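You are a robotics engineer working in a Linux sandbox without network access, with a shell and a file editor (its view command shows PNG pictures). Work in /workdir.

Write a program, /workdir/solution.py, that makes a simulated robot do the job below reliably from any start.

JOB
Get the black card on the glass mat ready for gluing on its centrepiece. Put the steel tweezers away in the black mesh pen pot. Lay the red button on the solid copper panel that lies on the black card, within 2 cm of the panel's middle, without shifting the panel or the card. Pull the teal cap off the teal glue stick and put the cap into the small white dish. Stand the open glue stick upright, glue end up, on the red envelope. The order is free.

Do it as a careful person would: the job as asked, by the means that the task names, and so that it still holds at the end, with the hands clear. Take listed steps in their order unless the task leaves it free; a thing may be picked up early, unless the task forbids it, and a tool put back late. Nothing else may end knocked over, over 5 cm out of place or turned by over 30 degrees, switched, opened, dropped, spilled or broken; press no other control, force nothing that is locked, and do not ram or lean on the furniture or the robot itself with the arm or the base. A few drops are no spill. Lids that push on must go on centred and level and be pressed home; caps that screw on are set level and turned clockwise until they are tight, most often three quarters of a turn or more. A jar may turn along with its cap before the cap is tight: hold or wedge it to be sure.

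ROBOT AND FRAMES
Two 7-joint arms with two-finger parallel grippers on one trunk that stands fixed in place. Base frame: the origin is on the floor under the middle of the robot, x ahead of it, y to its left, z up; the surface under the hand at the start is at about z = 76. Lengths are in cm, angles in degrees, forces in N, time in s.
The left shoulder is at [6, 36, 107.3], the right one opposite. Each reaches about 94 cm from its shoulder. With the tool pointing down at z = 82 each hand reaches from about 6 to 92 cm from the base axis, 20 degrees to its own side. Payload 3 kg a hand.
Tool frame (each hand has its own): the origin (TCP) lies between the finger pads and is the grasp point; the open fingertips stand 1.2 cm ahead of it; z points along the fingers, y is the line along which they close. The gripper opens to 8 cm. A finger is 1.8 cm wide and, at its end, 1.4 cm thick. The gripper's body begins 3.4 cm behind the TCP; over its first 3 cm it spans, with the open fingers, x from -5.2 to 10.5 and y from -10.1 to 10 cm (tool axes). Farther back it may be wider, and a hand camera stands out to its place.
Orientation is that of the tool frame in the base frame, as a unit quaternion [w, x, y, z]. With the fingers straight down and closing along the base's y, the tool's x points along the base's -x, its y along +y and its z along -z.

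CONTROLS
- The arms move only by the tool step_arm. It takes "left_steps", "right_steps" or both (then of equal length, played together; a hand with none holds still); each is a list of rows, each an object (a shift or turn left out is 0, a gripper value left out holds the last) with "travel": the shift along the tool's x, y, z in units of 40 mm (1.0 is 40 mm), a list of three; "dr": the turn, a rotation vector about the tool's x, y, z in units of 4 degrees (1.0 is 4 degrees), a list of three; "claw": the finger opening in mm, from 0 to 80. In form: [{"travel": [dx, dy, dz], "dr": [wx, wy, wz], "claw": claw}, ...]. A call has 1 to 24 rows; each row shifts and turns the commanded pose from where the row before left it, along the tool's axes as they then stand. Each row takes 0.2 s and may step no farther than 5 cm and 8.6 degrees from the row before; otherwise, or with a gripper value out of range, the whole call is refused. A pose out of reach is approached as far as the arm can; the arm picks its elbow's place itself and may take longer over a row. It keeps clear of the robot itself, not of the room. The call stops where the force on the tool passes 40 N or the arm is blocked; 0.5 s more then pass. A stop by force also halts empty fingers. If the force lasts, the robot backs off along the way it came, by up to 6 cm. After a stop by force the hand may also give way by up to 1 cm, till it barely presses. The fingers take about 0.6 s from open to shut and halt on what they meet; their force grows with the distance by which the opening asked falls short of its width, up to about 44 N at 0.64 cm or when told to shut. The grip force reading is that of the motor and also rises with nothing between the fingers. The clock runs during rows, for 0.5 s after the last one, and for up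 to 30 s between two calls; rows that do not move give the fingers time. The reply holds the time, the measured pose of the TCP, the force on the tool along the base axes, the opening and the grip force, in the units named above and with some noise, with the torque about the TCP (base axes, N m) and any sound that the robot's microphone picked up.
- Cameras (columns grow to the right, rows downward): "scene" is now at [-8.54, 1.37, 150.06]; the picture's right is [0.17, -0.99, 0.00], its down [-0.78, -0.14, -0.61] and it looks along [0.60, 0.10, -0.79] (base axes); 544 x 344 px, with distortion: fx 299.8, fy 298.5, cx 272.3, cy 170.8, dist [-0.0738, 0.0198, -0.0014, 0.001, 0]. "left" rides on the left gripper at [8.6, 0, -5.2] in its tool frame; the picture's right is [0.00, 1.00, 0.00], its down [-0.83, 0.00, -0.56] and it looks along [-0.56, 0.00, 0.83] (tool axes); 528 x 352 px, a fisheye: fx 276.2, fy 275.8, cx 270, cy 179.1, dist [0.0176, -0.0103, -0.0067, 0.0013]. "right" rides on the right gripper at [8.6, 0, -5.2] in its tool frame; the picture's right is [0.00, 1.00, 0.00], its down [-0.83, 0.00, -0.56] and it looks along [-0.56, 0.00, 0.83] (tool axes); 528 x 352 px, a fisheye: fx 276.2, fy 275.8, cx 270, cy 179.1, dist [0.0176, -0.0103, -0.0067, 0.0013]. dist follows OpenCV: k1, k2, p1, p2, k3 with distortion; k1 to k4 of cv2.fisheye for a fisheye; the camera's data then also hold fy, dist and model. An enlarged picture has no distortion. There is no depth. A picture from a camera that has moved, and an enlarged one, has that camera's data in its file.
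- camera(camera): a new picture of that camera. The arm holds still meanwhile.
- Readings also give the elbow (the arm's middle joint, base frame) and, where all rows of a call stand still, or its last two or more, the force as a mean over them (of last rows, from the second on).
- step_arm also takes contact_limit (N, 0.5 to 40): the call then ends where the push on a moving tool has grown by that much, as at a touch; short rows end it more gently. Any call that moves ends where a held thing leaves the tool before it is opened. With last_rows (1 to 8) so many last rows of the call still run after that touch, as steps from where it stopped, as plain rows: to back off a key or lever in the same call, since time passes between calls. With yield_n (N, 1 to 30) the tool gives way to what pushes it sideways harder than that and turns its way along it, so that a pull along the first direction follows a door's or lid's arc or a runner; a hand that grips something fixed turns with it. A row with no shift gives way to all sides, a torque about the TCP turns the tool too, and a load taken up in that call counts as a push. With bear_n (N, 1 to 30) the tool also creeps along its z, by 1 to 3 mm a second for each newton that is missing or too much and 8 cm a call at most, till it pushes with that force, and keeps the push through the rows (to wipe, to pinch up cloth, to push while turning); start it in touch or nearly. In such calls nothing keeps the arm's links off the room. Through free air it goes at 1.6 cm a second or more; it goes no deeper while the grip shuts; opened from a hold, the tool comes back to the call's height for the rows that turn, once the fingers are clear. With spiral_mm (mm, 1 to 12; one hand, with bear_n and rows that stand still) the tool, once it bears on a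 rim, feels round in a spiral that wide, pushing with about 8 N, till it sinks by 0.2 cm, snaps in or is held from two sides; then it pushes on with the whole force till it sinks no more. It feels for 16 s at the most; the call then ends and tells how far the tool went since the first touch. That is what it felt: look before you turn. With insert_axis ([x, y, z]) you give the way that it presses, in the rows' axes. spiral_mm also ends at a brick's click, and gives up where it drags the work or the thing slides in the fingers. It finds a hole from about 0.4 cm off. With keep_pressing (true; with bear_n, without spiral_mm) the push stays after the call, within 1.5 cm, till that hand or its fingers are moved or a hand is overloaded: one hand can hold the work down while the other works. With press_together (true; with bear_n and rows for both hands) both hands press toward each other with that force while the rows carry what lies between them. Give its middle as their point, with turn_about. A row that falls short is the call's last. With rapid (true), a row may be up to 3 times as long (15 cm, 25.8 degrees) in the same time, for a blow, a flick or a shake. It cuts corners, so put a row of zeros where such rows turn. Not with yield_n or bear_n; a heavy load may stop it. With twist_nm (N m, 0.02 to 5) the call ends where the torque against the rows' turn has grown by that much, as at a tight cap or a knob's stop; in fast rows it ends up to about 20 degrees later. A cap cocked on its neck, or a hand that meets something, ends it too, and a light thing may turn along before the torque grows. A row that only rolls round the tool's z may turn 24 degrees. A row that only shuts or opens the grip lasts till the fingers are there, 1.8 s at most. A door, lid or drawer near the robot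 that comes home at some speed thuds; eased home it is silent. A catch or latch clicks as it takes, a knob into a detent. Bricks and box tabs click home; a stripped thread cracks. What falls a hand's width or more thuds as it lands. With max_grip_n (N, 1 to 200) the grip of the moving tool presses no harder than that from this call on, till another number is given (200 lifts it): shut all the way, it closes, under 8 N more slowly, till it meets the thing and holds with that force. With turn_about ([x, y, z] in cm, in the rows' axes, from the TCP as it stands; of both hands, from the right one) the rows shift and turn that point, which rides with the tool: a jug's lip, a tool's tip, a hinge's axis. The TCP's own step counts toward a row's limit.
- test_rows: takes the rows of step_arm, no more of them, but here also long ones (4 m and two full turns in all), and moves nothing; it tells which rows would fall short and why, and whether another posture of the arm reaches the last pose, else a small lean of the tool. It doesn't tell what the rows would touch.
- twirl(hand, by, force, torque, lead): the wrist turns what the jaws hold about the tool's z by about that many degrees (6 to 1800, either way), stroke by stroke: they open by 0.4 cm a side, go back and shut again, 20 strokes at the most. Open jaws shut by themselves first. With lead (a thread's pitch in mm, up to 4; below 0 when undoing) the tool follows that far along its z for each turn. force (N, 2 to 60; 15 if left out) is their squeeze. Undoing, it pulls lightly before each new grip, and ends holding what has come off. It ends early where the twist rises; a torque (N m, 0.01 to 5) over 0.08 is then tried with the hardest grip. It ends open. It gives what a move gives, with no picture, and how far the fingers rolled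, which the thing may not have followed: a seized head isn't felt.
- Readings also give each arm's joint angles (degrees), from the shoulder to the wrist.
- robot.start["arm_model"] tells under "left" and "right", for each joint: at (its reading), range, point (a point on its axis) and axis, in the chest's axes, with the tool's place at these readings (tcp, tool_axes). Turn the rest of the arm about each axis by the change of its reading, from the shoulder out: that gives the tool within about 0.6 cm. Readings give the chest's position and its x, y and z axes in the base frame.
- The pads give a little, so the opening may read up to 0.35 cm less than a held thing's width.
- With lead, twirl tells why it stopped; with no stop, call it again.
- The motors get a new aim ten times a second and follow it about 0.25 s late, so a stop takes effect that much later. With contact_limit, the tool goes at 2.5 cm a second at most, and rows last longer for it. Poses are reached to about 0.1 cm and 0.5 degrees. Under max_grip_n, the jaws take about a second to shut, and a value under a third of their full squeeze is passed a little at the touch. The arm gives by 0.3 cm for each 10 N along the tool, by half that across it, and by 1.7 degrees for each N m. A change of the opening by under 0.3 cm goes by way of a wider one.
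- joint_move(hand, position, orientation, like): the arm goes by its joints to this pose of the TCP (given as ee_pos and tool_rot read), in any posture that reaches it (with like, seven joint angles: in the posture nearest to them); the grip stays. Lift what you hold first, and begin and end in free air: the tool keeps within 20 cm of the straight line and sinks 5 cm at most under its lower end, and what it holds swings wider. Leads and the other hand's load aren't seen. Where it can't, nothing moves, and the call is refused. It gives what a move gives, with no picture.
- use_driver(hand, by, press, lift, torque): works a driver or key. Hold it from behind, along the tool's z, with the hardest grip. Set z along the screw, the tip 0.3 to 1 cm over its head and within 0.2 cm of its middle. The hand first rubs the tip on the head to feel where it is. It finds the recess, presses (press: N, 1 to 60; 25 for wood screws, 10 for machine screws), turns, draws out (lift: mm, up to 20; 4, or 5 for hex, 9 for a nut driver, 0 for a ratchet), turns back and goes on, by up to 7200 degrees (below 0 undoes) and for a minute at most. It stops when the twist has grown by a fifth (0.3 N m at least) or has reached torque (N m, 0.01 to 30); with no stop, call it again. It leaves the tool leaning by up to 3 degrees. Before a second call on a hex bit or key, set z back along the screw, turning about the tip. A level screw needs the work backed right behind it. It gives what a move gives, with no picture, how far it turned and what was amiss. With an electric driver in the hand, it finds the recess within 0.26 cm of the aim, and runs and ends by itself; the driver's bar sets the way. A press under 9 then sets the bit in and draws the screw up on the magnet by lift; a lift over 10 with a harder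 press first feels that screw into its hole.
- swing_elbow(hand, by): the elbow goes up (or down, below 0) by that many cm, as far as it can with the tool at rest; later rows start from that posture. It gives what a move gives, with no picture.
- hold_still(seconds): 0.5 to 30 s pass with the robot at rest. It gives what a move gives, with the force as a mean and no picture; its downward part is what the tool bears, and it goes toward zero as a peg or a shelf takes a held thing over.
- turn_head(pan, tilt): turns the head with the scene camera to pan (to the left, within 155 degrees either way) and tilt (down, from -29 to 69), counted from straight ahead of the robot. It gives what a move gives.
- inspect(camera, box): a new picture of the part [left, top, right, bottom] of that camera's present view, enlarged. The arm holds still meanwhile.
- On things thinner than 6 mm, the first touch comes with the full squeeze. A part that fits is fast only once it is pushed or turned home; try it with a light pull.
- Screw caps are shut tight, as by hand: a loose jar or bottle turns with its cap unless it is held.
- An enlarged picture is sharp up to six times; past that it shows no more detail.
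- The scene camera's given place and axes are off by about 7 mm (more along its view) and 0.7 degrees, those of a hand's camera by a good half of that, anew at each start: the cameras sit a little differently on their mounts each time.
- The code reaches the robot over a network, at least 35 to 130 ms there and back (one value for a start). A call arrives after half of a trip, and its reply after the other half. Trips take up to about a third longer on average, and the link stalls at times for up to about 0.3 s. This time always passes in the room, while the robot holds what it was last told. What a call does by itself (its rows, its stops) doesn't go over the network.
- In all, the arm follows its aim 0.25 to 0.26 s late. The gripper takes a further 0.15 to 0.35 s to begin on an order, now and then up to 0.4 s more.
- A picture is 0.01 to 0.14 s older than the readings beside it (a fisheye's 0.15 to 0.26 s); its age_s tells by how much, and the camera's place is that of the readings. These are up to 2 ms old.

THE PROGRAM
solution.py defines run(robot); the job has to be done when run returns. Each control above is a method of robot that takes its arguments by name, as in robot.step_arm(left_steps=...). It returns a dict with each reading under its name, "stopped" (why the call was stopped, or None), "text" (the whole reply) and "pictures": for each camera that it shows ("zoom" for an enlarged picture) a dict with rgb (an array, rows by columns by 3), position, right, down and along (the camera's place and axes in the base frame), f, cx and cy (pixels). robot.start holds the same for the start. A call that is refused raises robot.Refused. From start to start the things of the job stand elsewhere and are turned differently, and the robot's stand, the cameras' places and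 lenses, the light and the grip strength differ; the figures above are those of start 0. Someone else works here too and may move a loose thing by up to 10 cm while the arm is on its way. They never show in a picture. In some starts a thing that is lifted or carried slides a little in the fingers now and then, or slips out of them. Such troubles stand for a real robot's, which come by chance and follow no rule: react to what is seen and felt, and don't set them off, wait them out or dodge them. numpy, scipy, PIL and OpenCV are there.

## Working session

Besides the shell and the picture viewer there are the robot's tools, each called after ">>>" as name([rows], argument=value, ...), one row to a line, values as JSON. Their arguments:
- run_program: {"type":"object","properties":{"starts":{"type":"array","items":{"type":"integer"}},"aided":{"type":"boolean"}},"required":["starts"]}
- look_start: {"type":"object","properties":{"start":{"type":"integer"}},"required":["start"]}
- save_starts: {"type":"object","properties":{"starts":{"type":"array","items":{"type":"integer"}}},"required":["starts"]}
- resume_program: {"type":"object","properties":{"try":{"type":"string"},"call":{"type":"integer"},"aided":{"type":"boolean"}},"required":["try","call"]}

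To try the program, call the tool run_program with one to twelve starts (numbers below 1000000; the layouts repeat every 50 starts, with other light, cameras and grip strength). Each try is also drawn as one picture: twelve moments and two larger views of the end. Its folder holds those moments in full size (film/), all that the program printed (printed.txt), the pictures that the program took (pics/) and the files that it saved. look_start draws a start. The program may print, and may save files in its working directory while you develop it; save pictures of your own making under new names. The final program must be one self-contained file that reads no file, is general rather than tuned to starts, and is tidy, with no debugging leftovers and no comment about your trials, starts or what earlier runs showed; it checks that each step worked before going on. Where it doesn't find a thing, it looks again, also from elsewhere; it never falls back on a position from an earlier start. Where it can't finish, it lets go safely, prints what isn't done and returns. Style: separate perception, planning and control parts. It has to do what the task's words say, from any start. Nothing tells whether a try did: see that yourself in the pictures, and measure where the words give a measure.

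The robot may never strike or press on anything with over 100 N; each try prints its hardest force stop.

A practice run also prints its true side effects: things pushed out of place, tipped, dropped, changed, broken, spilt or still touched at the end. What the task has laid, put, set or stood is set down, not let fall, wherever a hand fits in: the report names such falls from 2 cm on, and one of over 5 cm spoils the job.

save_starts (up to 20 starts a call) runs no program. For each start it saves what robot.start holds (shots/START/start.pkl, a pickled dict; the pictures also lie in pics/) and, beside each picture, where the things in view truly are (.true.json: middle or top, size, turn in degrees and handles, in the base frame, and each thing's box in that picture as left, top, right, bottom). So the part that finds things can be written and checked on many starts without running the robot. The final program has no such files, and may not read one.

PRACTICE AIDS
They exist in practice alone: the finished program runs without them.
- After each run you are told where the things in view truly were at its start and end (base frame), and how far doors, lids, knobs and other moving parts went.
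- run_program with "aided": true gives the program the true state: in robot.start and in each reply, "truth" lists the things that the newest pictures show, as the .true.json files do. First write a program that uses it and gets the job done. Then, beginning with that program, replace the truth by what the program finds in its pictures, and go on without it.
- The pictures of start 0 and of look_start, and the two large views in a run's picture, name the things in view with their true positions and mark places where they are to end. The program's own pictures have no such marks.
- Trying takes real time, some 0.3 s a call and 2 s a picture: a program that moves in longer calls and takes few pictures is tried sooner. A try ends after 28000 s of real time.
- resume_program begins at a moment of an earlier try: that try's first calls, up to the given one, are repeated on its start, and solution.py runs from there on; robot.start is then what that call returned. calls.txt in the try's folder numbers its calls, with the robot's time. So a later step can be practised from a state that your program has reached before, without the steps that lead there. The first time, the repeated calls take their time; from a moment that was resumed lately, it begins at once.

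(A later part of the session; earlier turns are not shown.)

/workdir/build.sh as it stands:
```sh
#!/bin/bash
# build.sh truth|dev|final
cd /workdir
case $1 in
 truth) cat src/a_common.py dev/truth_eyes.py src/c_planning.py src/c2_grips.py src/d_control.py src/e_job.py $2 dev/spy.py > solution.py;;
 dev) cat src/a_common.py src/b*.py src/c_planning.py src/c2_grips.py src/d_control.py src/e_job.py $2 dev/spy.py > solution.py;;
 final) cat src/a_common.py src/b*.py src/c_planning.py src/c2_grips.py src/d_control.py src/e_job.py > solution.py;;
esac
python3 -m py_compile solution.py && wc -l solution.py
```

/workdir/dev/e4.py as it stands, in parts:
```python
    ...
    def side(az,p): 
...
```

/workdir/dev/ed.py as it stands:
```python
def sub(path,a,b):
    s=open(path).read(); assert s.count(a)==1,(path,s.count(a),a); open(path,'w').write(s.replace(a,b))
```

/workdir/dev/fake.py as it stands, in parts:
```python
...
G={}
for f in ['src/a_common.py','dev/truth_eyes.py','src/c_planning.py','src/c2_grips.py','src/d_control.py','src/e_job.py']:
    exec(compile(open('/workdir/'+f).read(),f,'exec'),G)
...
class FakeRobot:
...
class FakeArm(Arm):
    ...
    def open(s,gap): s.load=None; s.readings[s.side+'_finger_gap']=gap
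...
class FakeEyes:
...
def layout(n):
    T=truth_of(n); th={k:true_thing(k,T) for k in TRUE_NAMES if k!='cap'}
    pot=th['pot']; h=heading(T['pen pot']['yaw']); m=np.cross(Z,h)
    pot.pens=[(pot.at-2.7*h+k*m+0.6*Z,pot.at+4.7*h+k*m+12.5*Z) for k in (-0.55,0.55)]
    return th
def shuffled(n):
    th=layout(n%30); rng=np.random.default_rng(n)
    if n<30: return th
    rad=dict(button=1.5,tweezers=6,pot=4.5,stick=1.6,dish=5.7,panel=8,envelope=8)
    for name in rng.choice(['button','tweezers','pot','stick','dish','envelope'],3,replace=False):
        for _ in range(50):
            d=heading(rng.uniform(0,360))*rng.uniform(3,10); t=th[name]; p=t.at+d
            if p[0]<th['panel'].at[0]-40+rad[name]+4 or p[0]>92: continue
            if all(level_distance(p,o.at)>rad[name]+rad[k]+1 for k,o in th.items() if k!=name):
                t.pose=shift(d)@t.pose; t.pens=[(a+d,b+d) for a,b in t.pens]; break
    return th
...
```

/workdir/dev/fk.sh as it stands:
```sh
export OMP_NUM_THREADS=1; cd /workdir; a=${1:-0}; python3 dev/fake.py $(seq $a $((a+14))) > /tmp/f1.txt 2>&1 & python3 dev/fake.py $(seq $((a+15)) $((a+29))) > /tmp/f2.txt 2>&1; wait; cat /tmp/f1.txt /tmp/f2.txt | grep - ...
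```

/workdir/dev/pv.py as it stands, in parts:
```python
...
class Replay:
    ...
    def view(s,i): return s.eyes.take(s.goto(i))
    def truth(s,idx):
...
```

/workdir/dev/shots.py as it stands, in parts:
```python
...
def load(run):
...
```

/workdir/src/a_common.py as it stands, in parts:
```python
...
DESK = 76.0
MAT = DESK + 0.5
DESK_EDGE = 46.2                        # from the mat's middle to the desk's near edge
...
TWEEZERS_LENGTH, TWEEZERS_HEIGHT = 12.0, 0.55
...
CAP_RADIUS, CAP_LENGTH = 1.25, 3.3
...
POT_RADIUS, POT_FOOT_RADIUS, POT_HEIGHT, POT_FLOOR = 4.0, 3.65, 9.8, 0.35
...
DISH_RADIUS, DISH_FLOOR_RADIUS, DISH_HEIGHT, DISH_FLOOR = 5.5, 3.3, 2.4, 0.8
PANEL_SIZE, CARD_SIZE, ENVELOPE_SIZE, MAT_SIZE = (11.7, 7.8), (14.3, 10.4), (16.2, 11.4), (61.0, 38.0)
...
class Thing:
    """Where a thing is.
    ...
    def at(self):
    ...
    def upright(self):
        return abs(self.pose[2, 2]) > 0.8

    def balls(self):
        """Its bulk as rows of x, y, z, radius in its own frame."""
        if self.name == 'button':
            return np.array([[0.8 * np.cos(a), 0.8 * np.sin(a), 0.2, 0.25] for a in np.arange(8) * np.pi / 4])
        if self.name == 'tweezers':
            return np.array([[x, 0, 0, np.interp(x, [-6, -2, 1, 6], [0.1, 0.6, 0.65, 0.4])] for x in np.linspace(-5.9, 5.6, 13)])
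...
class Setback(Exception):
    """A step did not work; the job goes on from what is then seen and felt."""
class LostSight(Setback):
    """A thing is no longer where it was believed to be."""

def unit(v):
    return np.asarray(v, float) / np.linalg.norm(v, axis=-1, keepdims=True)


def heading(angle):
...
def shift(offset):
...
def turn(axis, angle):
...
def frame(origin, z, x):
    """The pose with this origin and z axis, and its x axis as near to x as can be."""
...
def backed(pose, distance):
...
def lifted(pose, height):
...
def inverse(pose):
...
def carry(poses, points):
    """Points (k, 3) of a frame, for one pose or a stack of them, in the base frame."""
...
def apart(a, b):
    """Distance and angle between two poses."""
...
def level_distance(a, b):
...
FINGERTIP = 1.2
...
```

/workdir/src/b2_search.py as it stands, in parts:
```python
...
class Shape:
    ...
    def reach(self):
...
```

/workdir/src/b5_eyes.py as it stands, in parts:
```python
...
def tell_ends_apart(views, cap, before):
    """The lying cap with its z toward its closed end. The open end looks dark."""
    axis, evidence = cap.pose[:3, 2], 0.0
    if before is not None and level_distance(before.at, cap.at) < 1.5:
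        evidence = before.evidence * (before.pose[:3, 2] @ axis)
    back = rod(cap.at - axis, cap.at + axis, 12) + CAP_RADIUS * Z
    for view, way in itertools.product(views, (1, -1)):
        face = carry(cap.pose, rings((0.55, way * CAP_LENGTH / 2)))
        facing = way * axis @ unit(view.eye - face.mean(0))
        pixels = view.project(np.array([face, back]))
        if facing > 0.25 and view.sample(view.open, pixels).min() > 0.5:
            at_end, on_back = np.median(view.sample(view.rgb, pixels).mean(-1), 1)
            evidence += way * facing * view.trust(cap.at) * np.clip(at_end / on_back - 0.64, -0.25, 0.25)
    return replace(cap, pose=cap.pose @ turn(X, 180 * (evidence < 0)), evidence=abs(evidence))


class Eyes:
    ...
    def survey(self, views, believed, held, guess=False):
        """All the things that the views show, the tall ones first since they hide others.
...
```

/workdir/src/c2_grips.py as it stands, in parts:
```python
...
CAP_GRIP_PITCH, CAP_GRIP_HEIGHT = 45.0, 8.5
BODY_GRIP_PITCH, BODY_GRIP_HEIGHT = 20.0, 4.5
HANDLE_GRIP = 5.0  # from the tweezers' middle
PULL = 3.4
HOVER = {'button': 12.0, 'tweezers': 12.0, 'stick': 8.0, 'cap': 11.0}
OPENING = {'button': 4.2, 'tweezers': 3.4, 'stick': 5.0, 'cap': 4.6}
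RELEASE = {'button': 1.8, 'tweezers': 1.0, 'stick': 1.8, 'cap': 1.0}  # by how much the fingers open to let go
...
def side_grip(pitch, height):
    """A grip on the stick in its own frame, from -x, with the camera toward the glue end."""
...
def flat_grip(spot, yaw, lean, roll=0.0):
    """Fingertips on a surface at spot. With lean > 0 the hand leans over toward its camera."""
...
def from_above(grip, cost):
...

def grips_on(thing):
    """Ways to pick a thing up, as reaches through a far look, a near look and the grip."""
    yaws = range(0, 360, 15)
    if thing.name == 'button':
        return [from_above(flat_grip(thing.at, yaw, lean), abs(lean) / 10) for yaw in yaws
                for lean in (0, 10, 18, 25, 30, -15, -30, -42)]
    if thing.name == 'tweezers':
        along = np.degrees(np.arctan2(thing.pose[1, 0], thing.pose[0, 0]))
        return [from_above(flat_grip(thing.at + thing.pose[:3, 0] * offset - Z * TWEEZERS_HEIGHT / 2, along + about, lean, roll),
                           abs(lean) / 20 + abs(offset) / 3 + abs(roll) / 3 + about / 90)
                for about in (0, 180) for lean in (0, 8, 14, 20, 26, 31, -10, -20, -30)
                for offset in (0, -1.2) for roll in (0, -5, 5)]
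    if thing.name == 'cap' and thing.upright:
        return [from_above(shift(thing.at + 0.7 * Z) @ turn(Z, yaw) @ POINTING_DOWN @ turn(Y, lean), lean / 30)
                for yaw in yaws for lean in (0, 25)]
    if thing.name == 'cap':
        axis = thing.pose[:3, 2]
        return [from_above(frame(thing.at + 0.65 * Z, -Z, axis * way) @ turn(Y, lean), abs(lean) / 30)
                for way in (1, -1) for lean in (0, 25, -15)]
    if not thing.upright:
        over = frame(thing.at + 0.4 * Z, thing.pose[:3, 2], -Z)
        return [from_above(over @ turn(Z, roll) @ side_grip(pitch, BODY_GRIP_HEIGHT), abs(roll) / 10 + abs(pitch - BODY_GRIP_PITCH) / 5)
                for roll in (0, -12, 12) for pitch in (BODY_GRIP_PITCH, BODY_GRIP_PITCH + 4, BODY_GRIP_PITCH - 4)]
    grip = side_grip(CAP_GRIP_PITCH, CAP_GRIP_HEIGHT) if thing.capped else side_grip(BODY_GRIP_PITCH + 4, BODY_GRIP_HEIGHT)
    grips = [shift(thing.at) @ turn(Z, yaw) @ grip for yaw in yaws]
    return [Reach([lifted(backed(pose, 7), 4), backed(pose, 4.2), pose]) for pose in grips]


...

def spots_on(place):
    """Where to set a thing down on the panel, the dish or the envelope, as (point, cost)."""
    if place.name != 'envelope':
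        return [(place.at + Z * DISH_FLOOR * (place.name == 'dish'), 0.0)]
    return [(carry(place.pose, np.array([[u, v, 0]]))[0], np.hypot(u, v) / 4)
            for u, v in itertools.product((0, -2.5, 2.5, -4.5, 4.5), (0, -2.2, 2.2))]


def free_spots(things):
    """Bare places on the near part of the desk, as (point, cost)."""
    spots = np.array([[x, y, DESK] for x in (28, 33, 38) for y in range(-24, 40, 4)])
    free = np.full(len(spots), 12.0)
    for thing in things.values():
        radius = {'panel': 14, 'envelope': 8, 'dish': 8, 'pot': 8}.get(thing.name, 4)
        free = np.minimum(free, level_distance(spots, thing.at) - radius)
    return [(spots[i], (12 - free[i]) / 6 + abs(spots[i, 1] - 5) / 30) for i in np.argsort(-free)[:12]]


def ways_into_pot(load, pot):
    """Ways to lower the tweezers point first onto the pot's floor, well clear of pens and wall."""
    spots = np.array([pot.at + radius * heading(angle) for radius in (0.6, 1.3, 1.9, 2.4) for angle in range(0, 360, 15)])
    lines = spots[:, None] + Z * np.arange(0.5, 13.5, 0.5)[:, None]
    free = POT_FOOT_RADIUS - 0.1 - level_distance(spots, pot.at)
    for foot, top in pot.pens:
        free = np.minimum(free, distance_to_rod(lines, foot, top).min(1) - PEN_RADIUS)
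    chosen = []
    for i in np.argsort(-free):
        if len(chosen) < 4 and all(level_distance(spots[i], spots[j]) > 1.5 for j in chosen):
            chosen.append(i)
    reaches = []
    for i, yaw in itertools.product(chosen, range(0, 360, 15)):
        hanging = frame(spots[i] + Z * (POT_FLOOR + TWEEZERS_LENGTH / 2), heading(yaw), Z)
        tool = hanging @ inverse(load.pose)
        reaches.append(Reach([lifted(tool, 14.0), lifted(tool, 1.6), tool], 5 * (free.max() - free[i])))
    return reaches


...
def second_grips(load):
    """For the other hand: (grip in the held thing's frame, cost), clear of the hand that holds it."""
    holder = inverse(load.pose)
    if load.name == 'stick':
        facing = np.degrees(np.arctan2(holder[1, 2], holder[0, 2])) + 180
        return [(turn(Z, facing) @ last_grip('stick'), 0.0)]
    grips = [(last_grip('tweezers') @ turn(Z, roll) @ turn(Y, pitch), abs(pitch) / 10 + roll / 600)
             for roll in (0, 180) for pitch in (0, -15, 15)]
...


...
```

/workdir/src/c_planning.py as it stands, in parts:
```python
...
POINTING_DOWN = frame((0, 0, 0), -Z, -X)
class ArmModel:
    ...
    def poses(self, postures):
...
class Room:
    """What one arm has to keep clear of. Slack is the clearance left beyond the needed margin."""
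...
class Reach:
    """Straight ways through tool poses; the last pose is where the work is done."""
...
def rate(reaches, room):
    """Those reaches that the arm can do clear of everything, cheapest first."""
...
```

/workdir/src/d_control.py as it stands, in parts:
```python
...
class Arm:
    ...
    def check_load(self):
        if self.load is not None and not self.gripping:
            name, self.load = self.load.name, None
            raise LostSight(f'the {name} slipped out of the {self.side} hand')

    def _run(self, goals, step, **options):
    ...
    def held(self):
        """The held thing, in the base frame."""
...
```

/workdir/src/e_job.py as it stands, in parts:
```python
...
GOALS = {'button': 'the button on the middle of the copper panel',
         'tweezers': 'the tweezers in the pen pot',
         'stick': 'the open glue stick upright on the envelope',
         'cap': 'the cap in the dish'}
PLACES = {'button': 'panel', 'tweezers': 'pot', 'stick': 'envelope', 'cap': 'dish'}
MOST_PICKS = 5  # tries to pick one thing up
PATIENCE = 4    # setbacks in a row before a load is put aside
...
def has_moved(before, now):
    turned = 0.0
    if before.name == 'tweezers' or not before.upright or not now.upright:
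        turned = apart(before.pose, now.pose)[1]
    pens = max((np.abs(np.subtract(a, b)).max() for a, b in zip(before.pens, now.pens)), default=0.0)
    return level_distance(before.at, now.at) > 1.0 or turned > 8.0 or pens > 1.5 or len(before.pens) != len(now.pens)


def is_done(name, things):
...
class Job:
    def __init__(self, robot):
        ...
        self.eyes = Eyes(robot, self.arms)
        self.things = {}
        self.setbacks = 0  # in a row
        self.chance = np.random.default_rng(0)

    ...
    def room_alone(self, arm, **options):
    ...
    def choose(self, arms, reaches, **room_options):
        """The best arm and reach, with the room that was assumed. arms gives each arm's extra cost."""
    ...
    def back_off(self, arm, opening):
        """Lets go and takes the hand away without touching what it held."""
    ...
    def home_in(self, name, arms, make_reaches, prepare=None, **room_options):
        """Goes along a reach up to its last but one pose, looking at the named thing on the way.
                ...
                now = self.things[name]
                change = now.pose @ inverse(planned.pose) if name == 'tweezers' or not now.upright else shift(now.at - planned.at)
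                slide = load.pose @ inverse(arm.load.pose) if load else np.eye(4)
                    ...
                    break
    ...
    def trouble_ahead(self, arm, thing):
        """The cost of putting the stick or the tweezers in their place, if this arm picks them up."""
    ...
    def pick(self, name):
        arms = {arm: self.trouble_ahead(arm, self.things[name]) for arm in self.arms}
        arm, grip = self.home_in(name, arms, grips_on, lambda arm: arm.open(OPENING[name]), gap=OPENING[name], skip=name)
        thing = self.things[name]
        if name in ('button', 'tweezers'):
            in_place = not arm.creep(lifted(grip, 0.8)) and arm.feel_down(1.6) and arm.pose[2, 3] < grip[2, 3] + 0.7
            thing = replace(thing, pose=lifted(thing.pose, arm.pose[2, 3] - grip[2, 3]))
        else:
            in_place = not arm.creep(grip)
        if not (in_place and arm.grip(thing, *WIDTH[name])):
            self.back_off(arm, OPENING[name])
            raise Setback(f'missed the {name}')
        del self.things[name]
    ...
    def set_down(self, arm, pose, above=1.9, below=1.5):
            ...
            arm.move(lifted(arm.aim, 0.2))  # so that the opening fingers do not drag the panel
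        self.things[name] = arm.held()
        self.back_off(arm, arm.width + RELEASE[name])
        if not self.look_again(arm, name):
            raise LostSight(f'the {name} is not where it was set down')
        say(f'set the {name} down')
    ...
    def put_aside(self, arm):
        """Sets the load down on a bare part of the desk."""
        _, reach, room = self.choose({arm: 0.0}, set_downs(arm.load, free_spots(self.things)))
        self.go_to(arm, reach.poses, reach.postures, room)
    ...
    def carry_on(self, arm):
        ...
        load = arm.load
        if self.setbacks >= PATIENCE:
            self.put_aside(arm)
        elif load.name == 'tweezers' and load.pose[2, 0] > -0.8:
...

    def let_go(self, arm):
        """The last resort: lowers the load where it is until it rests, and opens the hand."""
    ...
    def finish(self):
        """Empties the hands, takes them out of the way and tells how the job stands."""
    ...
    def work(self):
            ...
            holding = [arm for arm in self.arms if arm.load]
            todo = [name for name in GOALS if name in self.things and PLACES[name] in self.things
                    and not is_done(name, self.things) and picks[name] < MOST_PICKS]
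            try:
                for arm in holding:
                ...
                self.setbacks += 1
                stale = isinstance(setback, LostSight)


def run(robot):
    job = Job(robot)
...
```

```bash
cd /workdir && cat > /tmp/e.py <<'E'
from ed import sub
sub('src/b5_eyes.py',"at_end / on_back - 0.64","at_end / on_back - 0.58")
sub('src/a_common.py',"""def unit(v):""","""class Slip(LostSight):
    \"\"\"A thing has left the fingers; thing is where it was held last.\"\"\"

    def __init__(self, thing):
        super().__init__(f'the {thing.name} slipped out of the fingers')
        self.thing = thing


def unit(v):""")
sub('src/d_control.py',"""            name, self.load = self.load.name, None
            raise LostSight(f'the {name} slipped out of the {self.side} hand')
""","""            lost, self.load = self.held(), None
            raise Slip(lost)
""")
s=open('src/c2_grips.py').read()
a=s.index('def grips_on(thing):'); b=s.index('def spots_on(place):')
s=s[:a]+'''def bearing(direction):
    return np.degrees(np.arctan2(direction[1], direction[0]))


def button_grips(button):
    return [from_above(flat_grip(button.at, yaw, lean), abs(lean) / 10)
            for yaw in YAWS for lean in (0, 10, 18, 25, 30, -15, -30, -42)]


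def tweezers_grips(tweezers):
    along, under = tweezers.pose[:3, 0], tweezers.at - Z * TWEEZERS_HEIGHT / 2
    return [from_above(flat_grip(under + along * offset, bearing(along) + about, lean, roll),
                       abs(lean) / 20 + abs(offset) / 3 + abs(roll) / 3 + about / 90)
            for about in (0, 180) for lean in (0, 8, 14, 20, 26, 31, -10, -20, -30)
            for offset in (0, -1.2) for roll in (0, -5, 5)]


def standing_grips(thing):
    """On the upright cap from above, on the capped stick by its cap, on the open stick by its body."""
    if thing.name == 'cap':
        return [from_above(shift(thing.at + 0.7 * Z) @ turn(Z, yaw) @ POINTING_DOWN @ turn(Y, lean), abs(lean - 25) / 30)
                for yaw in YAWS for lean in (0, 25, 45)]
    grip = side_grip(CAP_GRIP_PITCH, CAP_GRIP_HEIGHT) if thing.capped else side_grip(BODY_GRIP_PITCH + 4, BODY_GRIP_HEIGHT)
    return [Reach([lifted(backed(pose, 7), 4), backed(pose, 4.2), pose])
            for yaw in YAWS for pose in [shift(thing.at) @ turn(Z, yaw) @ grip]]


def lying_grips(thing):
    """On the lying stick or cap. A grip in which it cannot be stood up only serves to lay it somewhere better."""
    axis, reaches = thing.pose[:3, 2], []
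    places = (0.45, -0.45) if thing.name == 'cap' else (BODY_GRIP_HEIGHT, 5.3, 3.7, 2.0, 7.3)
    for (rank, place), way, lean, roll in itertools.product(enumerate(places), (1, -1), (30, 22, 0, -22, -45), (0, -12, 12, -25, 25)):
        spot = thing.at + axis * place + Z * (0.55 + abs(roll) / 40)
        grip = frame(spot, axis, -Z) @ turn(Z, roll) @ frame((0, 0, 0), X, way * Z) @ turn(Y, -lean)
        stands = can_stand(replace(thing, pose=inverse(grip) @ thing.pose))
        reaches.append(from_above(grip, 0.4 * rank + abs(roll) / 10 + abs(lean - 22) / 40 + 6 * (not stands)))
    return reaches


def over_ledge(grip, opening, thing, mat):
    """How far the open fingertips would stand out over the desk's edge, or onto the mat from beside it."""
    toes = carry(grip, np.array([(x, side * (opening / 2 + 1.4), FINGERTIP) for x in (-0.9, 0.9) for side in (-1, 1)]))
    within = (np.divide(MAT_SIZE, 2) - np.abs(carry(inverse(mat.pose), np.vstack([thing.at, toes]))[:, :2])).min(1)
    onto_mat = within[1:].max() + 0.5 if within[0] < 0 else 0.0
    return max(0.0, onto_mat, mat.at[0] - DESK_EDGE - toes[:, 0].min()) * (toes[:, 2].min() < MAT + 0.5)


def grips_on(thing, opening, mat):
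    """Ways to pick a thing up, as reaches through a far look, a near look and the grip."""
    make = {'button': button_grips, 'tweezers': tweezers_grips}.get(thing.name, standing_grips if thing.upright else lying_grips)
    return [replace(reach, cost=reach.cost + 3 * over_ledge(reach.poses[-1], opening, thing, mat)) for reach in make(thing)]


def can_stand(load):
    """Whether a held thing can be put right side up in the grip that the hand has on it."""
    hand = inverse(load.pose)
    if load.name == 'stick':
        return hand[2, 2] < -0.25 and hand[2, 0] > 0 and hand[2, 3] > 3.5
    return load.name != 'cap' or hand[2, 2] < -0.45


def rests(load, lying_too):
    """How a held thing may be set down, as (its pose over a spot at the origin, cost).

    The cap may be let go a little tilted, since it rights itself.
    """
    if load.name in ('button', 'tweezers'):
        return [(shift(Z * TWEEZERS_HEIGHT / 2 * (load.name == 'tweezers')), 0.0)]
    outward = inverse(load.pose)[:3, 2] * [-1, -1, 0] + 1e-6 * X  # from the thing's axis toward the hand
    turns = []
    if can_stand(load):
        turns += [(turn(unit(np.cross(outward, Z)), tilt), tilt / 5) for tilt in ((0, 8, 16) if load.name == 'cap' else (0,))]
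    if lying_too:
        turns += [(inverse(frame((0, 0, 0), outward, Z)), 5.0)]
    below, options = CAP_LENGTH / 2 * (load.name == 'cap'), []
    for rest, cost in turns:
        height = below * abs(rest[2, 2]) + CAP_RADIUS * np.hypot(rest[2, 0], rest[2, 1])
        middle = carry(rest, load.balls()[:, :3]).mean(0) * [1, 1, 0]
        options.append((shift(height * Z - middle) @ rest, cost))
    return options


def set_downs(load, spots, lying_too=False):
    """Ways to set the held thing on one of the spots, given as (point on the surface, cost)."""
    reaches = []
    for (spot, cost), (rest, rest_cost), yaw in itertools.product(spots, rests(load, lying_too), YAWS):
        tool = shift(spot) @ turn(Z, yaw) @ rest @ inverse(load.pose)
        look = lifted(tool, HOVER[load.name])
        if load.name == 'stick' and rest[2, 2] > 0.8:
            look = shift(-7 * unit(tool[:3, 2] * [1, 1, 0])) @ look
        reaches.append(Reach([look, lifted(tool, 2.0), tool], cost + rest_cost))
    return reaches


'''+s[b:]
s=s.replace("PULL = 3.4\n","PULL = 3.4\nYAWS = range(0, 360, 15)\n").replace("itertools.product(chosen, range(0, 360, 15))","itertools.product(chosen, YAWS)").replace("for angle in range(0, 360, 15)])","for angle in YAWS])")
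s=s.replace("np.degrees(np.arctan2(holder[1, 2], holder[0, 2]))","bearing(holder[:3, 2])")
open('src/c2_grips.py','w').write(s)
sub('src/c2_grips.py',"""    spots = np.array([[x, y, DESK] for x in (28, 33, 38) for y in range(-24, 40, 4)])
    free = np.full(len(spots), 12.0)
    for thing in things.values():
        radius = {'panel': 14, 'envelope': 8, 'dish': 8, 'pot': 8}.get(thing.name, 4)
        free = np.minimum(free, level_distance(spots, thing.at) - radius)
    return [(spots[i], (12 - free[i]) / 6 + abs(spots[i, 1] - 5) / 30) for i in np.argsort(-free)[:12]]
""","""    x, y, _ = things['mat'].at
    spots = np.array([[x - DESK_EDGE + inward, y + across, DESK] for inward in (12, 16, 20) for across in range(-32, 33, 4)])
    free = np.full(len(spots), 12.0)
    for thing in things.values():
        radius = {'envelope': 8, 'dish': 8, 'pot': 8}.get(thing.name, 4)
        free = np.minimum(free, level_distance(spots, thing.at) - radius)
    costs = (12 - free) / 4 + np.abs(spots[:, 1]) / 30
    return [(spots[i], costs[i]) for i in np.argsort(costs)[:8]]
""")
f='src/e_job.py'
sub(f,"MOST_PICKS = 5 ","MOST_PICKS = 7 ")
sub(f,"""    turned = 0.0
    if before.name == 'tweezers' or not before.upright or not now.upright:
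        turned = apart(before.pose, now.pose)[1]
    pens = max((np.abs(np.subtract(a, b)).max() for a, b in zip(before.pens, now.pens)), default=0.0)
    return level_distance(before.at, now.at) > 1.0 or turned > 8.0 or pens > 1.5 or len(before.pens) != len(now.pens)
""","""    turned = apart(before.pose, now.pose)[1] if now.lying else 0.0
    pens = max((np.abs(np.subtract(a, b)).max() for a, b in zip(before.pens, now.pens)), default=0.0)
    return level_distance(before.at, now.at) > 1.0 or turned > (20.0 if now.name == 'cap' else 8.0) or pens > 1.5
""")
sub('src/a_common.py',"""        return abs(self.pose[2, 2]) > 0.8
""","""        return abs(self.pose[2, 2]) > 0.8

    @property
    def lying(self):
        \"\"\"Whether it is a long thing on its side.\"\"\"
        return self.upright if self.name == 'tweezers' else not self.upright
""")
sub(f,"if name == 'tweezers' or not now.upright else shift","if now.lying else shift")
sub(f,"""        self.things = {}
""","""        self.things = {}
        self.fallen = set()  # what has slipped and not been set down since
""")
sub(f,"""        arms = {arm: self.trouble_ahead(arm, self.things[name]) for arm in self.arms}
        arm, grip = self.home_in(name, arms, grips_on, lambda arm: arm.open(OPENING[name]), gap=OPENING[name], skip=name)
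""","""        arms = {arm: self.trouble_ahead(arm, self.things[name]) for arm in self.arms}
        opening, mat = OPENING[name], self.things['mat']
        grips = grips_on(self.things[name], opening, mat)
        if not any(rate(grips, self.room_alone(arm, gap=opening, skip=name, into='dish')) for arm in self.arms):
            opening -= 0.9  # it lies in a tight place
        arm, grip = self.home_in(name, arms, lambda thing: grips_on(thing, opening, mat), lambda arm: arm.open(opening),
                                 gap=opening, skip=name, into='dish')
""")
sub(f,"""            self.back_off(arm, OPENING[name])
            raise Setback(f'missed""","""            self.back_off(arm, opening)
            raise Setback(f'missed""")
sub(f,"""        self.things[name] = arm.held()
        self.back_off(arm, arm.width + RELEASE[name])
""","""        self.things[name] = arm.held()
        self.fallen.discard(name)
        self.back_off(arm, arm.width + RELEASE[name])
""")
sub(f,"set_downs(arm.load, free_spots(self.things)))","set_downs(arm.load, free_spots(self.things), lying_too=True))")
sub(f,"        if self.setbacks >= PATIENCE:\n","        if self.setbacks >= PATIENCE or not can_stand(load):\n")
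sub(f,"""    def let_go(self, arm):""","""    def wants_work(self, name):
        \"\"\"Whether a thing has yet to be put in its place; what fell there by chance is set down properly.\"\"\"
        if name not in self.things or PLACES[name] not in self.things:
            return False
        return not is_done(name, self.things) or name in self.fallen or self.things[name].lying

    def note_slip(self, thing):
        \"\"\"Tweezers that hung over the pot's mouth are in the pot, unless they are seen elsewhere.\"\"\"
        pot = self.things.get('pot')
        if thing.name == 'tweezers' and not thing.lying and pot and level_distance(thing.at, pot.at) < POT_RADIUS:
            self.things['tweezers'] = replace(thing, pose=lifted(thing.pose, pot.at[2] + TWEEZERS_LENGTH / 2 - thing.at[2]))
        elif thing.name != 'tweezers':
            self.fallen.add(thing.name)

    def let_go(self, arm):""")
sub(f,"""            todo = [name for name in GOALS if name in self.things and PLACES[name] in self.things
                    and not is_done(name, self.things) and picks[name] < MOST_PICKS]
""","""            todo = [name for name in GOALS if self.wants_work(name) and picks[name] < MOST_PICKS]
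""")
sub(f,"""                stale = isinstance(setback, LostSight)
""","""                stale = isinstance(setback, LostSight)
                if isinstance(setback, Slip):
                    self.note_slip(setback.thing)
""")
sub('dev/fake.py',"    pot=th['pot']; h=","    th['mat']=Thing('mat',shift(th['panel'].at*[1,1,0]+[10.3,0,MAT])@turn(Z,90)); pot=th['pot']; h=")
sub('dev/fake.py',"for k,o in th.items() if k!=name)","for k,o in th.items() if k not in(name,'mat'))")
sub('dev/fake.py',"th['panel'].at[0]-40+rad[name]+4","th['mat'].at[0]-DESK_EDGE+rad[name]")
E
dev/py /tmp/e.py; ./build.sh dev; dev/py - <<'E'
from pv import *
R=Replay('012_start1'); print(R.eyes.mat.round(2), R.truth(R.first)['copper spacer panel'])
E
```

```text
2006 solution.py
[[ 0.   -1.    0.   74.1 ]
 [ 1.    0.    0.    4.68]
 [ 0.    0.    1.   76.5 ]
 [ 0.    0.    0.    1.  ]] {'name': 'copper spacer panel', 'centre': [63.7, 4.5, 76.6], 'size': [7.8, 11.7, 0.0], 'yaw': -93.0, 'tilt': 0, 'foot_top_z': [76.5, 76.6]}
```

```bash
cd /workdir && cat > /tmp/e.py <<'E'
from ed import sub
sub('src/c2_grips.py',"""    places = (0.45, -0.45) if thing.name == 'cap' else (BODY_GRIP_HEIGHT, 5.3, 3.7, 2.0, 7.3)
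    for (rank, place), way, lean, roll in itertools.product(enumerate(places), (1, -1), (30, 22, 0, -22, -45), (0, -12, 12, -25, 25)):
        spot = thing.at + axis * place + Z * (0.55 + abs(roll) / 40)
        grip = frame(spot, axis, -Z) @ turn(Z, roll) @ frame((0, 0, 0), X, way * Z) @ turn(Y, -lean)
        stands = can_stand(replace(thing, pose=inverse(grip) @ thing.pose))
        reaches.append(from_above(grip, 0.4 * rank + abs(roll) / 10 + abs(lean - 22) / 40 + 6 * (not stands)))
""","""    places = (0.45, 0.1) if thing.name == 'cap' else (BODY_GRIP_HEIGHT, 5.3, 3.7, 2.3, 1.0, 7.5)
    for (rank, place), way, lean in itertools.product(enumerate(places), (1, -1), (30, 22, 0, -22, -45)):
        grip = frame(thing.at + axis * place + 0.5 * Z, -Z, way * axis) @ turn(Y, -lean)
        stands = can_stand(replace(thing, pose=inverse(grip) @ thing.pose))
        reaches.append(from_above(grip, 0.4 * rank + abs(lean - 22) / 40 + 6 * (not stands)))
""")
E
dev/py /tmp/e.py; grep -n "locate teal" runs/013_start6/calls.log | tail -12; grep -v locate runs/013_start6/printed.txt | tail -30; dev/py - <<'E'
from pv import *
R=Replay('013_start6'); T=R.truth(R.last); print({k:(T[k]['centre'],T[k]['yaw'],T[k]['tilt']) for k in ('glue stick','small dish','glue stick cap','pen pot')},R.eyes.mat[:3,3])
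f=R.eyes.survey([R.view(i) for i in R.last],{},set()); print(f['stick'])
E
```

```text
451:     locate teal 5.2 1 [ 55.9  -13.69  76.5 ] 0.23 / 0.48
452:     locate teal 5.0 1 [77.8  51.16 76.  ] 0.24 / 0.48
453:     locate teal 5.2 30 [ 56.57 -16.26  77.75] 0.62 / 0.55
454:     locate teal 5.0 30 [ 48.18 -12.06  77.75] 0.72 / 0.55
481:     locate teal 5.2 1 [ 49.8  -12.44  76.  ] 0.34 / 0.48
482:     locate teal 5.0 1 [ 51.75 -13.64  76.5 ] 0.34 / 0.48
483:     locate teal 5.2 30 [ 56.79 -16.31  77.75] 0.58 / 0.55
484:     locate teal 5.0 30 [ 48.18 -12.21  77.25] 0.79 / 0.55
513:     locate teal 5.2 1 [79.5  52.96 76.  ] 0.26 / 0.48
514:     locate teal 5.0 1 [77.55 50.86 76.  ] 0.24 / 0.48
515:     locate teal 5.2 30 [ 56.57 -16.26  77.75] 0.63 / 0.55
516:     locate teal 5.0 30 [ 48.17 -11.98  77.75] 0.72 / 0.55
[210] ~~ look: tweezers seen [ 77.69 -35.84  76.28] true [35.3, -8.4, 82.1]; tweezers turn off [0.05 1.   0.  ] yaw 88.0
[210] things have changed on the way to the tweezers; planning anew
[210] setback: could not get lined up with the tweezers
[212] ~~ look: tweezers seen [ 77.58 -27.04  76.28] true [35.3, -8.4, 82.1]
[212] things have changed on the way to the tweezers; planning anew
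[215] ~~ look: tweezers seen [ 77.48 -26.94  76.28] true [35.3, -8.4, 82.1]
[217] ~~ look: tweezers seen [ 77.46 -25.94  76.28] true [35.3, -8.4, 82.1]; tweezers turn off [0.02 1.   0.  ] yaw 88.0
[217] things have changed on the way to the tweezers; planning anew
[220] ~~ look: tweezers seen [ 77.56 -30.84  76.28] true [35.3, -8.4, 82.1]
[220] things have changed on the way to the tweezers; planning anew
[223] ~~ look: tweezers seen [ 77.5  -27.79  76.28] true [35.3, -8.4, 82.1]
[223] things have changed on the way to the tweezers; planning anew
[225] ~~ look: tweezers seen [ 77.5  -28.09  76.28] true [35.3, -8.4, 82.1]
[227] ~~ look: tweezers seen [ 77.45 -26.49  76.28] true [35.3, -8.4, 82.1]; tweezers turn off [0. 1. 0.] yaw 88.0
[227] things have changed on the way to the tweezers; planning anew
[228] setback: could not get lined up with the tweezers
!! forced slip of stick capped [ 44.9 -12.9  80.8]
[238] setback: the stick slipped out of the right hand
[260] ~~ survey: stick seen [ 52.96 -14.56  77.25] true [52.0, -14.1, 77.7]
[282] ~~ survey: tweezers seen [ 77.83 -27.53  76.28] true [35.3, -8.4, 82.1]; tweezers turn off [0.1 1.  0. ] yaw 88.0
[282] setback: no way to reach it clear of other things
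[282] setback: no way to reach it clear of other things
[282] setback: no way to reach it clear of other things
[282] setback: no way to reach it clear of other things
[324] ~~ survey: tweezers seen [ 77.84 -27.28  76.28] true [35.3, -8.4, 82.1]; tweezers turn off [0.09 1.   0.  ] yaw 88.0
[326] done: the button on the middle of the copper panel
[326] NOT done: the tweezers in the pen pot
[326] NOT done: the open glue stick upright on the envelope
[326] NOT done: the cap in the dish
cpu 376.1
{'glue stick': ([52.0, -14.1, 77.7], 66.0, 90), 'small dish': ([55.0, -7.2, 77.7], 89.0, 0), 'glue stick cap': ([55.3, -15.7, 77.8], 65.0, 90), 'pen pot': ([33.8, -8.7, 80.9], -49.0, 0)} [69.05 14.61 76.5 ]
Thing(name='stick', pose=array([[  0.  ,   0.45,   0.89,  48.17],
       [ -0.  ,   0.89,  -0.45, -11.98],
       [ -1.  ,   0.  ,   0.  ,  77.75],
       [  0.  ,   0.  ,   0.  ,   1.  ]]), capped=True, pens=[], evidence=0.0)
```

```bash
cd /workdir && cat > /tmp/e.py <<'E'
from ed import sub
sub('src/c2_grips.py',"""        reaches.append(from_above(grip, 0.4 * rank + abs(lean - 22) / 40 + 6 * (not stands)))
""","""        reaches.append(from_above(grip, 0.4 * rank + abs(lean - 22) / 40 + 6 * (not stands)))
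    if thing.name == 'cap':
        reaches += [from_above(frame(thing.at + 0.5 * Z, -Z, way * np.cross(axis, Z)) @ turn(Y, -lean), 8.0)
                    for way in (1, -1) for lean in (22, 0, -22)]
""")
E
dev/py /tmp/e.py; ./build.sh dev dev/drops.py; cat > dev/t28.py <<'E'
from fake import *
# lying cap / stick at chance places: which grips and set-downs the planner finds
import fake
for n in map(int,sys.argv[1:]):
    th=layout(n%30); rng=np.random.default_rng(n); m=th['mat'].at; out=[]
    env=th['envelope']; th['button'].pose=shift(th['panel'].at); th['tweezers'].pose=frame(th['pot'].at+6.3*Z,X,Z)
    name=('cap','stick')[n%2]
    while True:
        p=np.array([rng.uniform(m[0]-40,m[0]-5),rng.uniform(m[1]-32,m[1]+15),0]); p[2]=(MAT if p[0]>m[0]-19 and abs(p[1]-m[1])<30 else DESK)+1.25
        t=Thing(name,shift(p)@turn(Z,rng.uniform(0,360))@turn(Y,90),capped=False)
        if n%10==0: t.pose[:3,3]=th['dish'].at+Z*(DISH_FLOOR+1.25)+heading(rng.uniform(0,360))*0.7; break
        b=t.balls(); c=carry(t.pose,b[:,:3])
        if min(level_distance(c,th['dish'].at).min()-6.7,level_distance(c,th['pot'].at).min()-5.2,c[:,0].min()-m[0]+44)>0: break
    if name=='cap': th['stick']=Thing('stick',shift(env.at)); th['cap']=t
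    else: th['stick']=t; th['cap']=Thing('cap',shift(th['dish'].at+Z*(DISH_FLOOR+1.65)))
    FakeEyes.things=th; FakeArm.calls=0; t0=time.process_time(); G['say']=out.append
    j=G['Job'](FakeRobot(n%30)); j.work(); j.finish(); e=j.things[name]
    print(n,name,'dish %.1f pot %.1f'%(level_distance(t.at,th['dish'].at),level_distance(t.at,th['pot'].at)),[f"{o} x{out.count(o)}" for o in dict.fromkeys(out) if not o.startswith(("done","set the"))],'tilt %.0f'%np.degrees(np.arccos(np.clip(e.pose[2,2],-1,1))),round(time.process_time()-t0),flush=True)
E
(dev/py dev/t28.py $(seq 0 19) > /tmp/o1.txt 2>&1 & dev/py dev/t28.py $(seq 20 39) > /tmp/o2.txt 2>&1; wait; cat /tmp/o1.txt /tmp/o2.txt | cut -c1-250)
```

```text
2034 solution.py
0 cap dish 0.7 pot 29.3 ['setback: no way to reach it clear of other things x7'] tilt 90 5
1 stick dish 39.9 pot 15.8 ['holding the stick x1'] tilt 0 12
2 cap dish 26.2 pot 13.4 ['holding the cap x1'] tilt 8 3
3 stick dish 29.2 pot 16.8 ['holding the stick x1'] tilt 0 13
4 cap dish 16.6 pot 19.1 ['holding the cap x2'] tilt 8 6
5 stick dish 30.1 pot 20.8 ['holding the stick x1'] tilt 0 11
6 cap dish 9.2 pot 15.8 ['holding the cap x1'] tilt 8 3
7 stick dish 37.5 pot 20.7 ['holding the stick x1'] tilt 0 12
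8 cap dish 42.4 pot 31.4 ['holding the cap x2'] tilt 8 6
9 stick dish 24.5 pot 36.8 ['holding the stick x1'] tilt 0 12
10 cap dish 0.7 pot 30.7 ['setback: no way to reach it clear of other things x7'] tilt 90 5
11 stick dish 29.5 pot 25.6 ['holding the stick x7', 'NOT done: the open glue stick upright on the envelope x1'] tilt 90 72
12 cap dish 41.4 pot 23.6 ['holding the cap x2'] tilt 8 6
13 stick dish 30.6 pot 39.2 ['holding the stick x1'] tilt 0 12
14 cap dish 12.0 pot 24.9 ['holding the cap x1'] tilt 8 3
15 stick dish 28.3 pot 28.0 ['holding the stick x1'] tilt 0 12
16 cap dish 17.2 pot 25.3 ['holding the cap x1'] tilt 8 3
17 stick dish 17.9 pot 14.3 ['holding the stick x2'] tilt 0 21
18 cap dish 32.2 pot 39.1 ['holding the cap x2'] tilt 8 6
19 stick dish 38.1 pot 48.8 ['holding the stick x1'] tilt 0 12
20 cap dish 0.7 pot 32.8 ['setback: no way to reach it clear of other things x7'] tilt 90 5
21 stick dish 20.8 pot 14.1 ['holding the stick x7', 'NOT done: the open glue stick upright on the envelope x1'] tilt 90 70
22 cap dish 15.7 pot 15.4 ['holding the cap x1'] tilt 8 3
23 stick dish 23.8 pot 26.8 ['holding the stick x1'] tilt 0 10
24 cap dish 24.6 pot 24.4 ['holding the cap x1'] tilt 8 3
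25 stick dish 24.1 pot 29.5 ['holding the stick x1'] tilt 0 12
26 cap dish 13.8 pot 19.8 ['holding the cap x1'] tilt 8 3
27 stick dish 6.3 pot 21.7 ['holding the stick x1'] tilt 0 11
28 cap dish 32.3 pot 50.6 ['holding the cap x1'] tilt 8 3
29 stick dish 17.5 pot 14.6 ['holding the stick x2'] tilt 0 21
30 cap dish 0.7 pot 28.0 ['holding the cap x2'] tilt 8 6
31 stick dish 30.3 pot 24.4 ['holding the stick x1'] tilt 0 13
32 cap dish 34.5 pot 7.7 ['holding the cap x1'] tilt 8 3
33 stick dish 24.7 pot 9.7 ['holding the stick x1'] tilt 0 13
34 cap dish 48.3 pot 27.9 ['holding the cap x2'] tilt 8 7
35 stick dish 6.1 pot 29.1 ['holding the stick x1'] tilt 0 14
36 cap dish 21.4 pot 10.0 ['holding the cap x2'] tilt 8 6
37 stick dish 26.1 pot 18.0 ['holding the stick x1'] tilt 0 12
38 cap dish 12.5 pot 16.3 ['holding the cap x1'] tilt 8 3
39 stick dish 18.9 pot 24.5 ['holding the stick x1'] tilt 0 12
```

```bash
cd /workdir && cat > /tmp/e.py <<'E'
from ed import sub
f='src/c2_grips.py'
sub(f,"""        tool = shift(spot) @ turn(Z, yaw) @ rest @ inverse(load.pose)
        look = lifted(tool, HOVER[load.name])
        if load.name == 'stick' and rest[2, 2] > 0.8:
            look""","""        pose = shift(spot) @ turn(Z, yaw) @ rest
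        tool = pose @ inverse(load.pose)
        look = lifted(tool, HOVER[load.name])
        if pose[2, 2] < 0.8:
            rest_cost += 3 * (1 + pose[0, 2])  # with its top toward the robot it is easiest to stand up
        elif load.name == 'stick':
            look""")
sub(f,"""    places = (0.45, 0.1) if thing.name == 'cap' else (BODY_GRIP_HEIGHT, 5.3, 3.7, 2.3, 1.0, 7.5)
    for (rank, place), way, lean in itertools.product(enumerate(places), (1, -1), (30, 22, 0, -22, -45)):
        grip = frame(thing.at + axis * place + 0.5 * Z, -Z, way * axis) @ turn(Y, -lean)
""","""    places = [(along, 0.5) for along in (BODY_GRIP_HEIGHT, 5.3, 3.7, 2.3, 1.0, 7.5)]
    if thing.name == 'cap':
        places = [(along, over) for over in (0.5, 1.05) for along in (0.45, 0.1)]
    for (rank, (along, over)), way, lean in itertools.product(enumerate(places), (1, -1), (30, 22, 0, -22, -45)):
        grip = frame(thing.at + along * axis + over * Z, -Z, way * axis) @ turn(Y, -lean)
""")
E
dev/py /tmp/e.py; (dev/py dev/t28.py 0 10 20 40 50 11 4 8 > /tmp/o1.txt 2>&1 & dev/py dev/t28.py 21 17 29 41 43 45 47 > /tmp/o2.txt 2>&1; wait; cat /tmp/o1.txt /tmp/o2.txt | cut -c1-250); ./build.sh dev dev/drops.py
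```

```text
0 cap dish 0.7 pot 29.3 ['holding the cap x2'] tilt 8 8
10 cap dish 0.7 pot 30.7 ['holding the cap x1'] tilt 8 4
20 cap dish 0.7 pot 32.8 ['holding the cap x2'] tilt 8 8
40 cap dish 0.7 pot 30.9 ['holding the cap x2'] tilt 8 8
50 cap dish 0.7 pot 34.1 ['holding the cap x2'] tilt 8 8
11 stick dish 29.5 pot 25.6 ['holding the stick x7', 'NOT done: the open glue stick upright on the envelope x1'] tilt 90 70
4 cap dish 16.6 pot 19.1 ['holding the cap x2'] tilt 8 7
8 cap dish 42.4 pot 31.4 ['holding the cap x2'] tilt 8 8
21 stick dish 20.8 pot 14.1 ['holding the stick x3'] tilt 0 35
17 stick dish 17.9 pot 14.3 ['holding the stick x2'] tilt 0 22
29 stick dish 17.5 pot 14.6 ['holding the stick x2'] tilt 0 20
41 stick dish 26.0 pot 49.7 ['holding the stick x1'] tilt 0 11
43 stick dish 18.0 pot 30.0 ['holding the stick x1'] tilt 0 12
45 stick dish 15.8 pot 14.5 ['holding the stick x2'] tilt 0 22
47 stick dish 28.5 pot 39.7 ['holding the stick x1'] tilt 0 9
2039 solution.py
```

```bash
cd /workdir && cat > /tmp/dbg.py <<'E'
import sys; sys.argv=['x']
import fake
J=fake.G['Job']; c0=J.choose
def ch(s,arms,reaches,**o):
    r=c0(s,arms,reaches,**o); a,re,_=r; t=s.things.get('stick') or s.things.get('cap')
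    print('  ',a.side,'load' if a.load else 'pick','cost %.1f'%re.cost,'at',re.poses[-1][:3,3].round(0),'axis',(re.poses[-1]@a.load.pose if a.load else t.pose)[:3,2].round(2),'appr',re.poses[-1][:3,2].round(2),'cam',re.poses[-1][:3,0].round(2),re.postures[-1].round(0))
    return r
J.choose=ch
sys.argv=['x','11','4']; exec(open('dev/t28.py').read())
E
dev/py /tmp/dbg.py | cut -c1-220 | sed -n '1,6p;15,30p'
```

```text
   right pick cost 6.2 at [25.  3. 78.] axis [-0.8 -0.6  0. ] appr [-0.3  -0.22 -0.93] cam [ 0.74  0.55 -0.37] [  36.   27.   24.  134.   -3.   42. -154.]
   right load cost 5.3 at [34.  2. 78.] axis [-1.  0. -0.] appr [-0.37 -0.   -0.93] cam [ 0.93 -0.   -0.37] [  28.   29.   21.  131.   11.   38. -141.]
   right pick cost 6.2 at [34.  2. 78.] axis [-1.  0. -0.] appr [-0.37  0.   -0.93] cam [ 0.93 -0.   -0.37] [  28.   28.   21.  131.   11.   38. -141.]
   right load cost 5.3 at [34.  2. 78.] axis [-1.  0.  0.] appr [-0.37 -0.   -0.93] cam [ 0.93 -0.   -0.37] [  28.   29.   21.  131.   11.   38. -141.]
   right pick cost 6.2 at [34.  2. 78.] axis [-1.  0. -0.] appr [-0.37  0.   -0.93] cam [ 0.93 -0.   -0.37] [  28.   28.   21.  131.   11.   38. -141.]
   right load cost 5.3 at [34.  2. 78.] axis [-1.  0.  0.] appr [-0.37 -0.   -0.93] cam [ 0.93 -0.   -0.37] [  28.   29.   21.  131.   11.   38. -141.]
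11 stick dish 29.5 pot 25.6 ['holding the stick x7', 'NOT done: the open glue stick upright on the envelope x1'] tilt 90 53
   right pick cost 6.8 at [62.  1. 78.] axis [0. 0. 1.] appr [ 0.  0. -1.] cam [ 0.99 -0.15  0.  ] [  23.   46.   12.   95.  -13.   40. -130.]
   right load cost 6.7 at [ 42. -22.  78.] axis [-1.  0.  0.] appr [-0.  0. -1.] cam [-1.  0.  0.] [ 16.  16.   3. 156.  -7.   8.  25.]
   left pick cost 1.2 at [ 42. -23.  78.] axis [0. 0. 1.] appr [ 0.5   0.   -0.87] cam [-0.87 -0.   -0.5 ] [ 57.  46.   4.  98. -58.  34. 109.]
   left load cost 4.3 at [ 64. -15.  80.] axis [-0.07 -0.12  0.99] appr [-0.39 -0.68 -0.62] cam [-0.31 -0.53  0.79] [22. 68. 16. 61. 44. 62. 64.]
4 cap dish 16.6 pot 19.1 ['holding the cap x2'] tilt 8 5
```

```bash
cd /workdir && cat > /tmp/e.py <<'E'
from ed import sub
f='src/c2_grips.py'
sub(f,"""        pose = shift(spot) @ turn(Z, yaw) @ rest
        tool = pose @ inverse(load.pose)
        look = lifted(tool, HOVER[load.name])
        if pose[2, 2] < 0.8:
            rest_cost += 3 * (1 + pose[0, 2])  # with its top toward the robot it is easiest to stand up
        elif load.name == 'stick':
            look""","""        tool = shift(spot) @ turn(Z, yaw) @ rest @ inverse(load.pose)
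        look = lifted(tool, HOVER[load.name])
        if load.name == 'stick' and rest[2, 2] > 0.8:
            look""")
sub(f,"""def ways_into_pot(""","""def ways_aside(load, things, rooms):
    \"\"\"Ways to set the load on a bare place. A round thing is laid so that an arm in one of the rooms can stand it up.\"\"\"
    reaches = set_downs(load, free_spots(things), lying_too=True)
    laid = {i: replace(load, pose=reach.poses[-1] @ load.pose) for i, reach in enumerate(reaches)}
    regrips = [replace(min(lying_grips(thing), key=lambda grip: grip.cost), tag=i) for i, thing in laid.items() if not thing.upright]
    costs = {i: 10.0 * (not thing.upright) for i, thing in laid.items()}
    for regrip in (regrip for room in rooms for regrip in rate(regrips, room)):
        costs[regrip.tag] = min(costs[regrip.tag], regrip.cost)
    return [replace(reach, cost=reach.cost + costs[i]) for i, reach in enumerate(reaches)]


def ways_into_pot(""")
sub('src/e_job.py',"""        _, reach, room = self.choose({arm: 0.0}, set_downs(arm.load, free_spots(self.things), lying_too=True))
""","""        rooms = [Room(self.things.values(), hand.model, OPENING[arm.load.name]) for hand in self.arms]
        _, reach, room = self.choose({arm: 0.0}, ways_aside(arm.load, self.things, rooms))
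""")
E
dev/py /tmp/e.py; (dev/py dev/t28.py 0 11 4 8 51 53 55 57 59 > /tmp/o1.txt 2>&1 & dev/py dev/t28.py 21 17 29 45 61 63 65 67 69 > /tmp/o2.txt 2>&1; wait; cat /tmp/o1.txt /tmp/o2.txt | cut -c1-250); ./build.sh dev dev/drops.py
```

```text
0 cap dish 0.7 pot 29.3 ['holding the cap x2'] tilt 8 11
11 stick dish 29.5 pot 25.6 ['holding the stick x2'] tilt 0 22
4 cap dish 16.6 pot 19.1 ['holding the cap x2'] tilt 8 10
8 cap dish 42.4 pot 31.4 ['holding the cap x2'] tilt 8 12
51 stick dish 8.8 pot 27.5 ['holding the stick x1'] tilt 0 9
53 stick dish 41.8 pot 21.4 ['holding the stick x2'] tilt 0 28
55 stick dish 32.4 pot 21.1 ['holding the stick x1'] tilt 0 13
57 stick dish 13.4 pot 20.8 ['holding the stick x2'] tilt 0 32
59 stick dish 32.4 pot 21.0 ['holding the stick x1'] tilt 0 13
21 stick dish 20.8 pot 14.1 ['holding the stick x2'] tilt 0 21
17 stick dish 17.9 pot 14.3 ['holding the stick x2'] tilt 0 24
29 stick dish 17.5 pot 14.6 ['holding the stick x2'] tilt 0 20
45 stick dish 15.8 pot 14.5 ['holding the stick x2'] tilt 0 29
61 stick dish 14.9 pot 13.8 ['holding the stick x1'] tilt 0 13
63 stick dish 40.2 pot 23.4 ['holding the stick x1'] tilt 0 13
65 stick dish 31.1 pot 10.4 ['holding the stick x2'] tilt 0 33
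67 stick dish 16.7 pot 23.1 ['holding the stick x1'] tilt 0 11
69 stick dish 17.1 pot 25.5 ['holding the stick x2'] tilt 0 27
2048 solution.py
```

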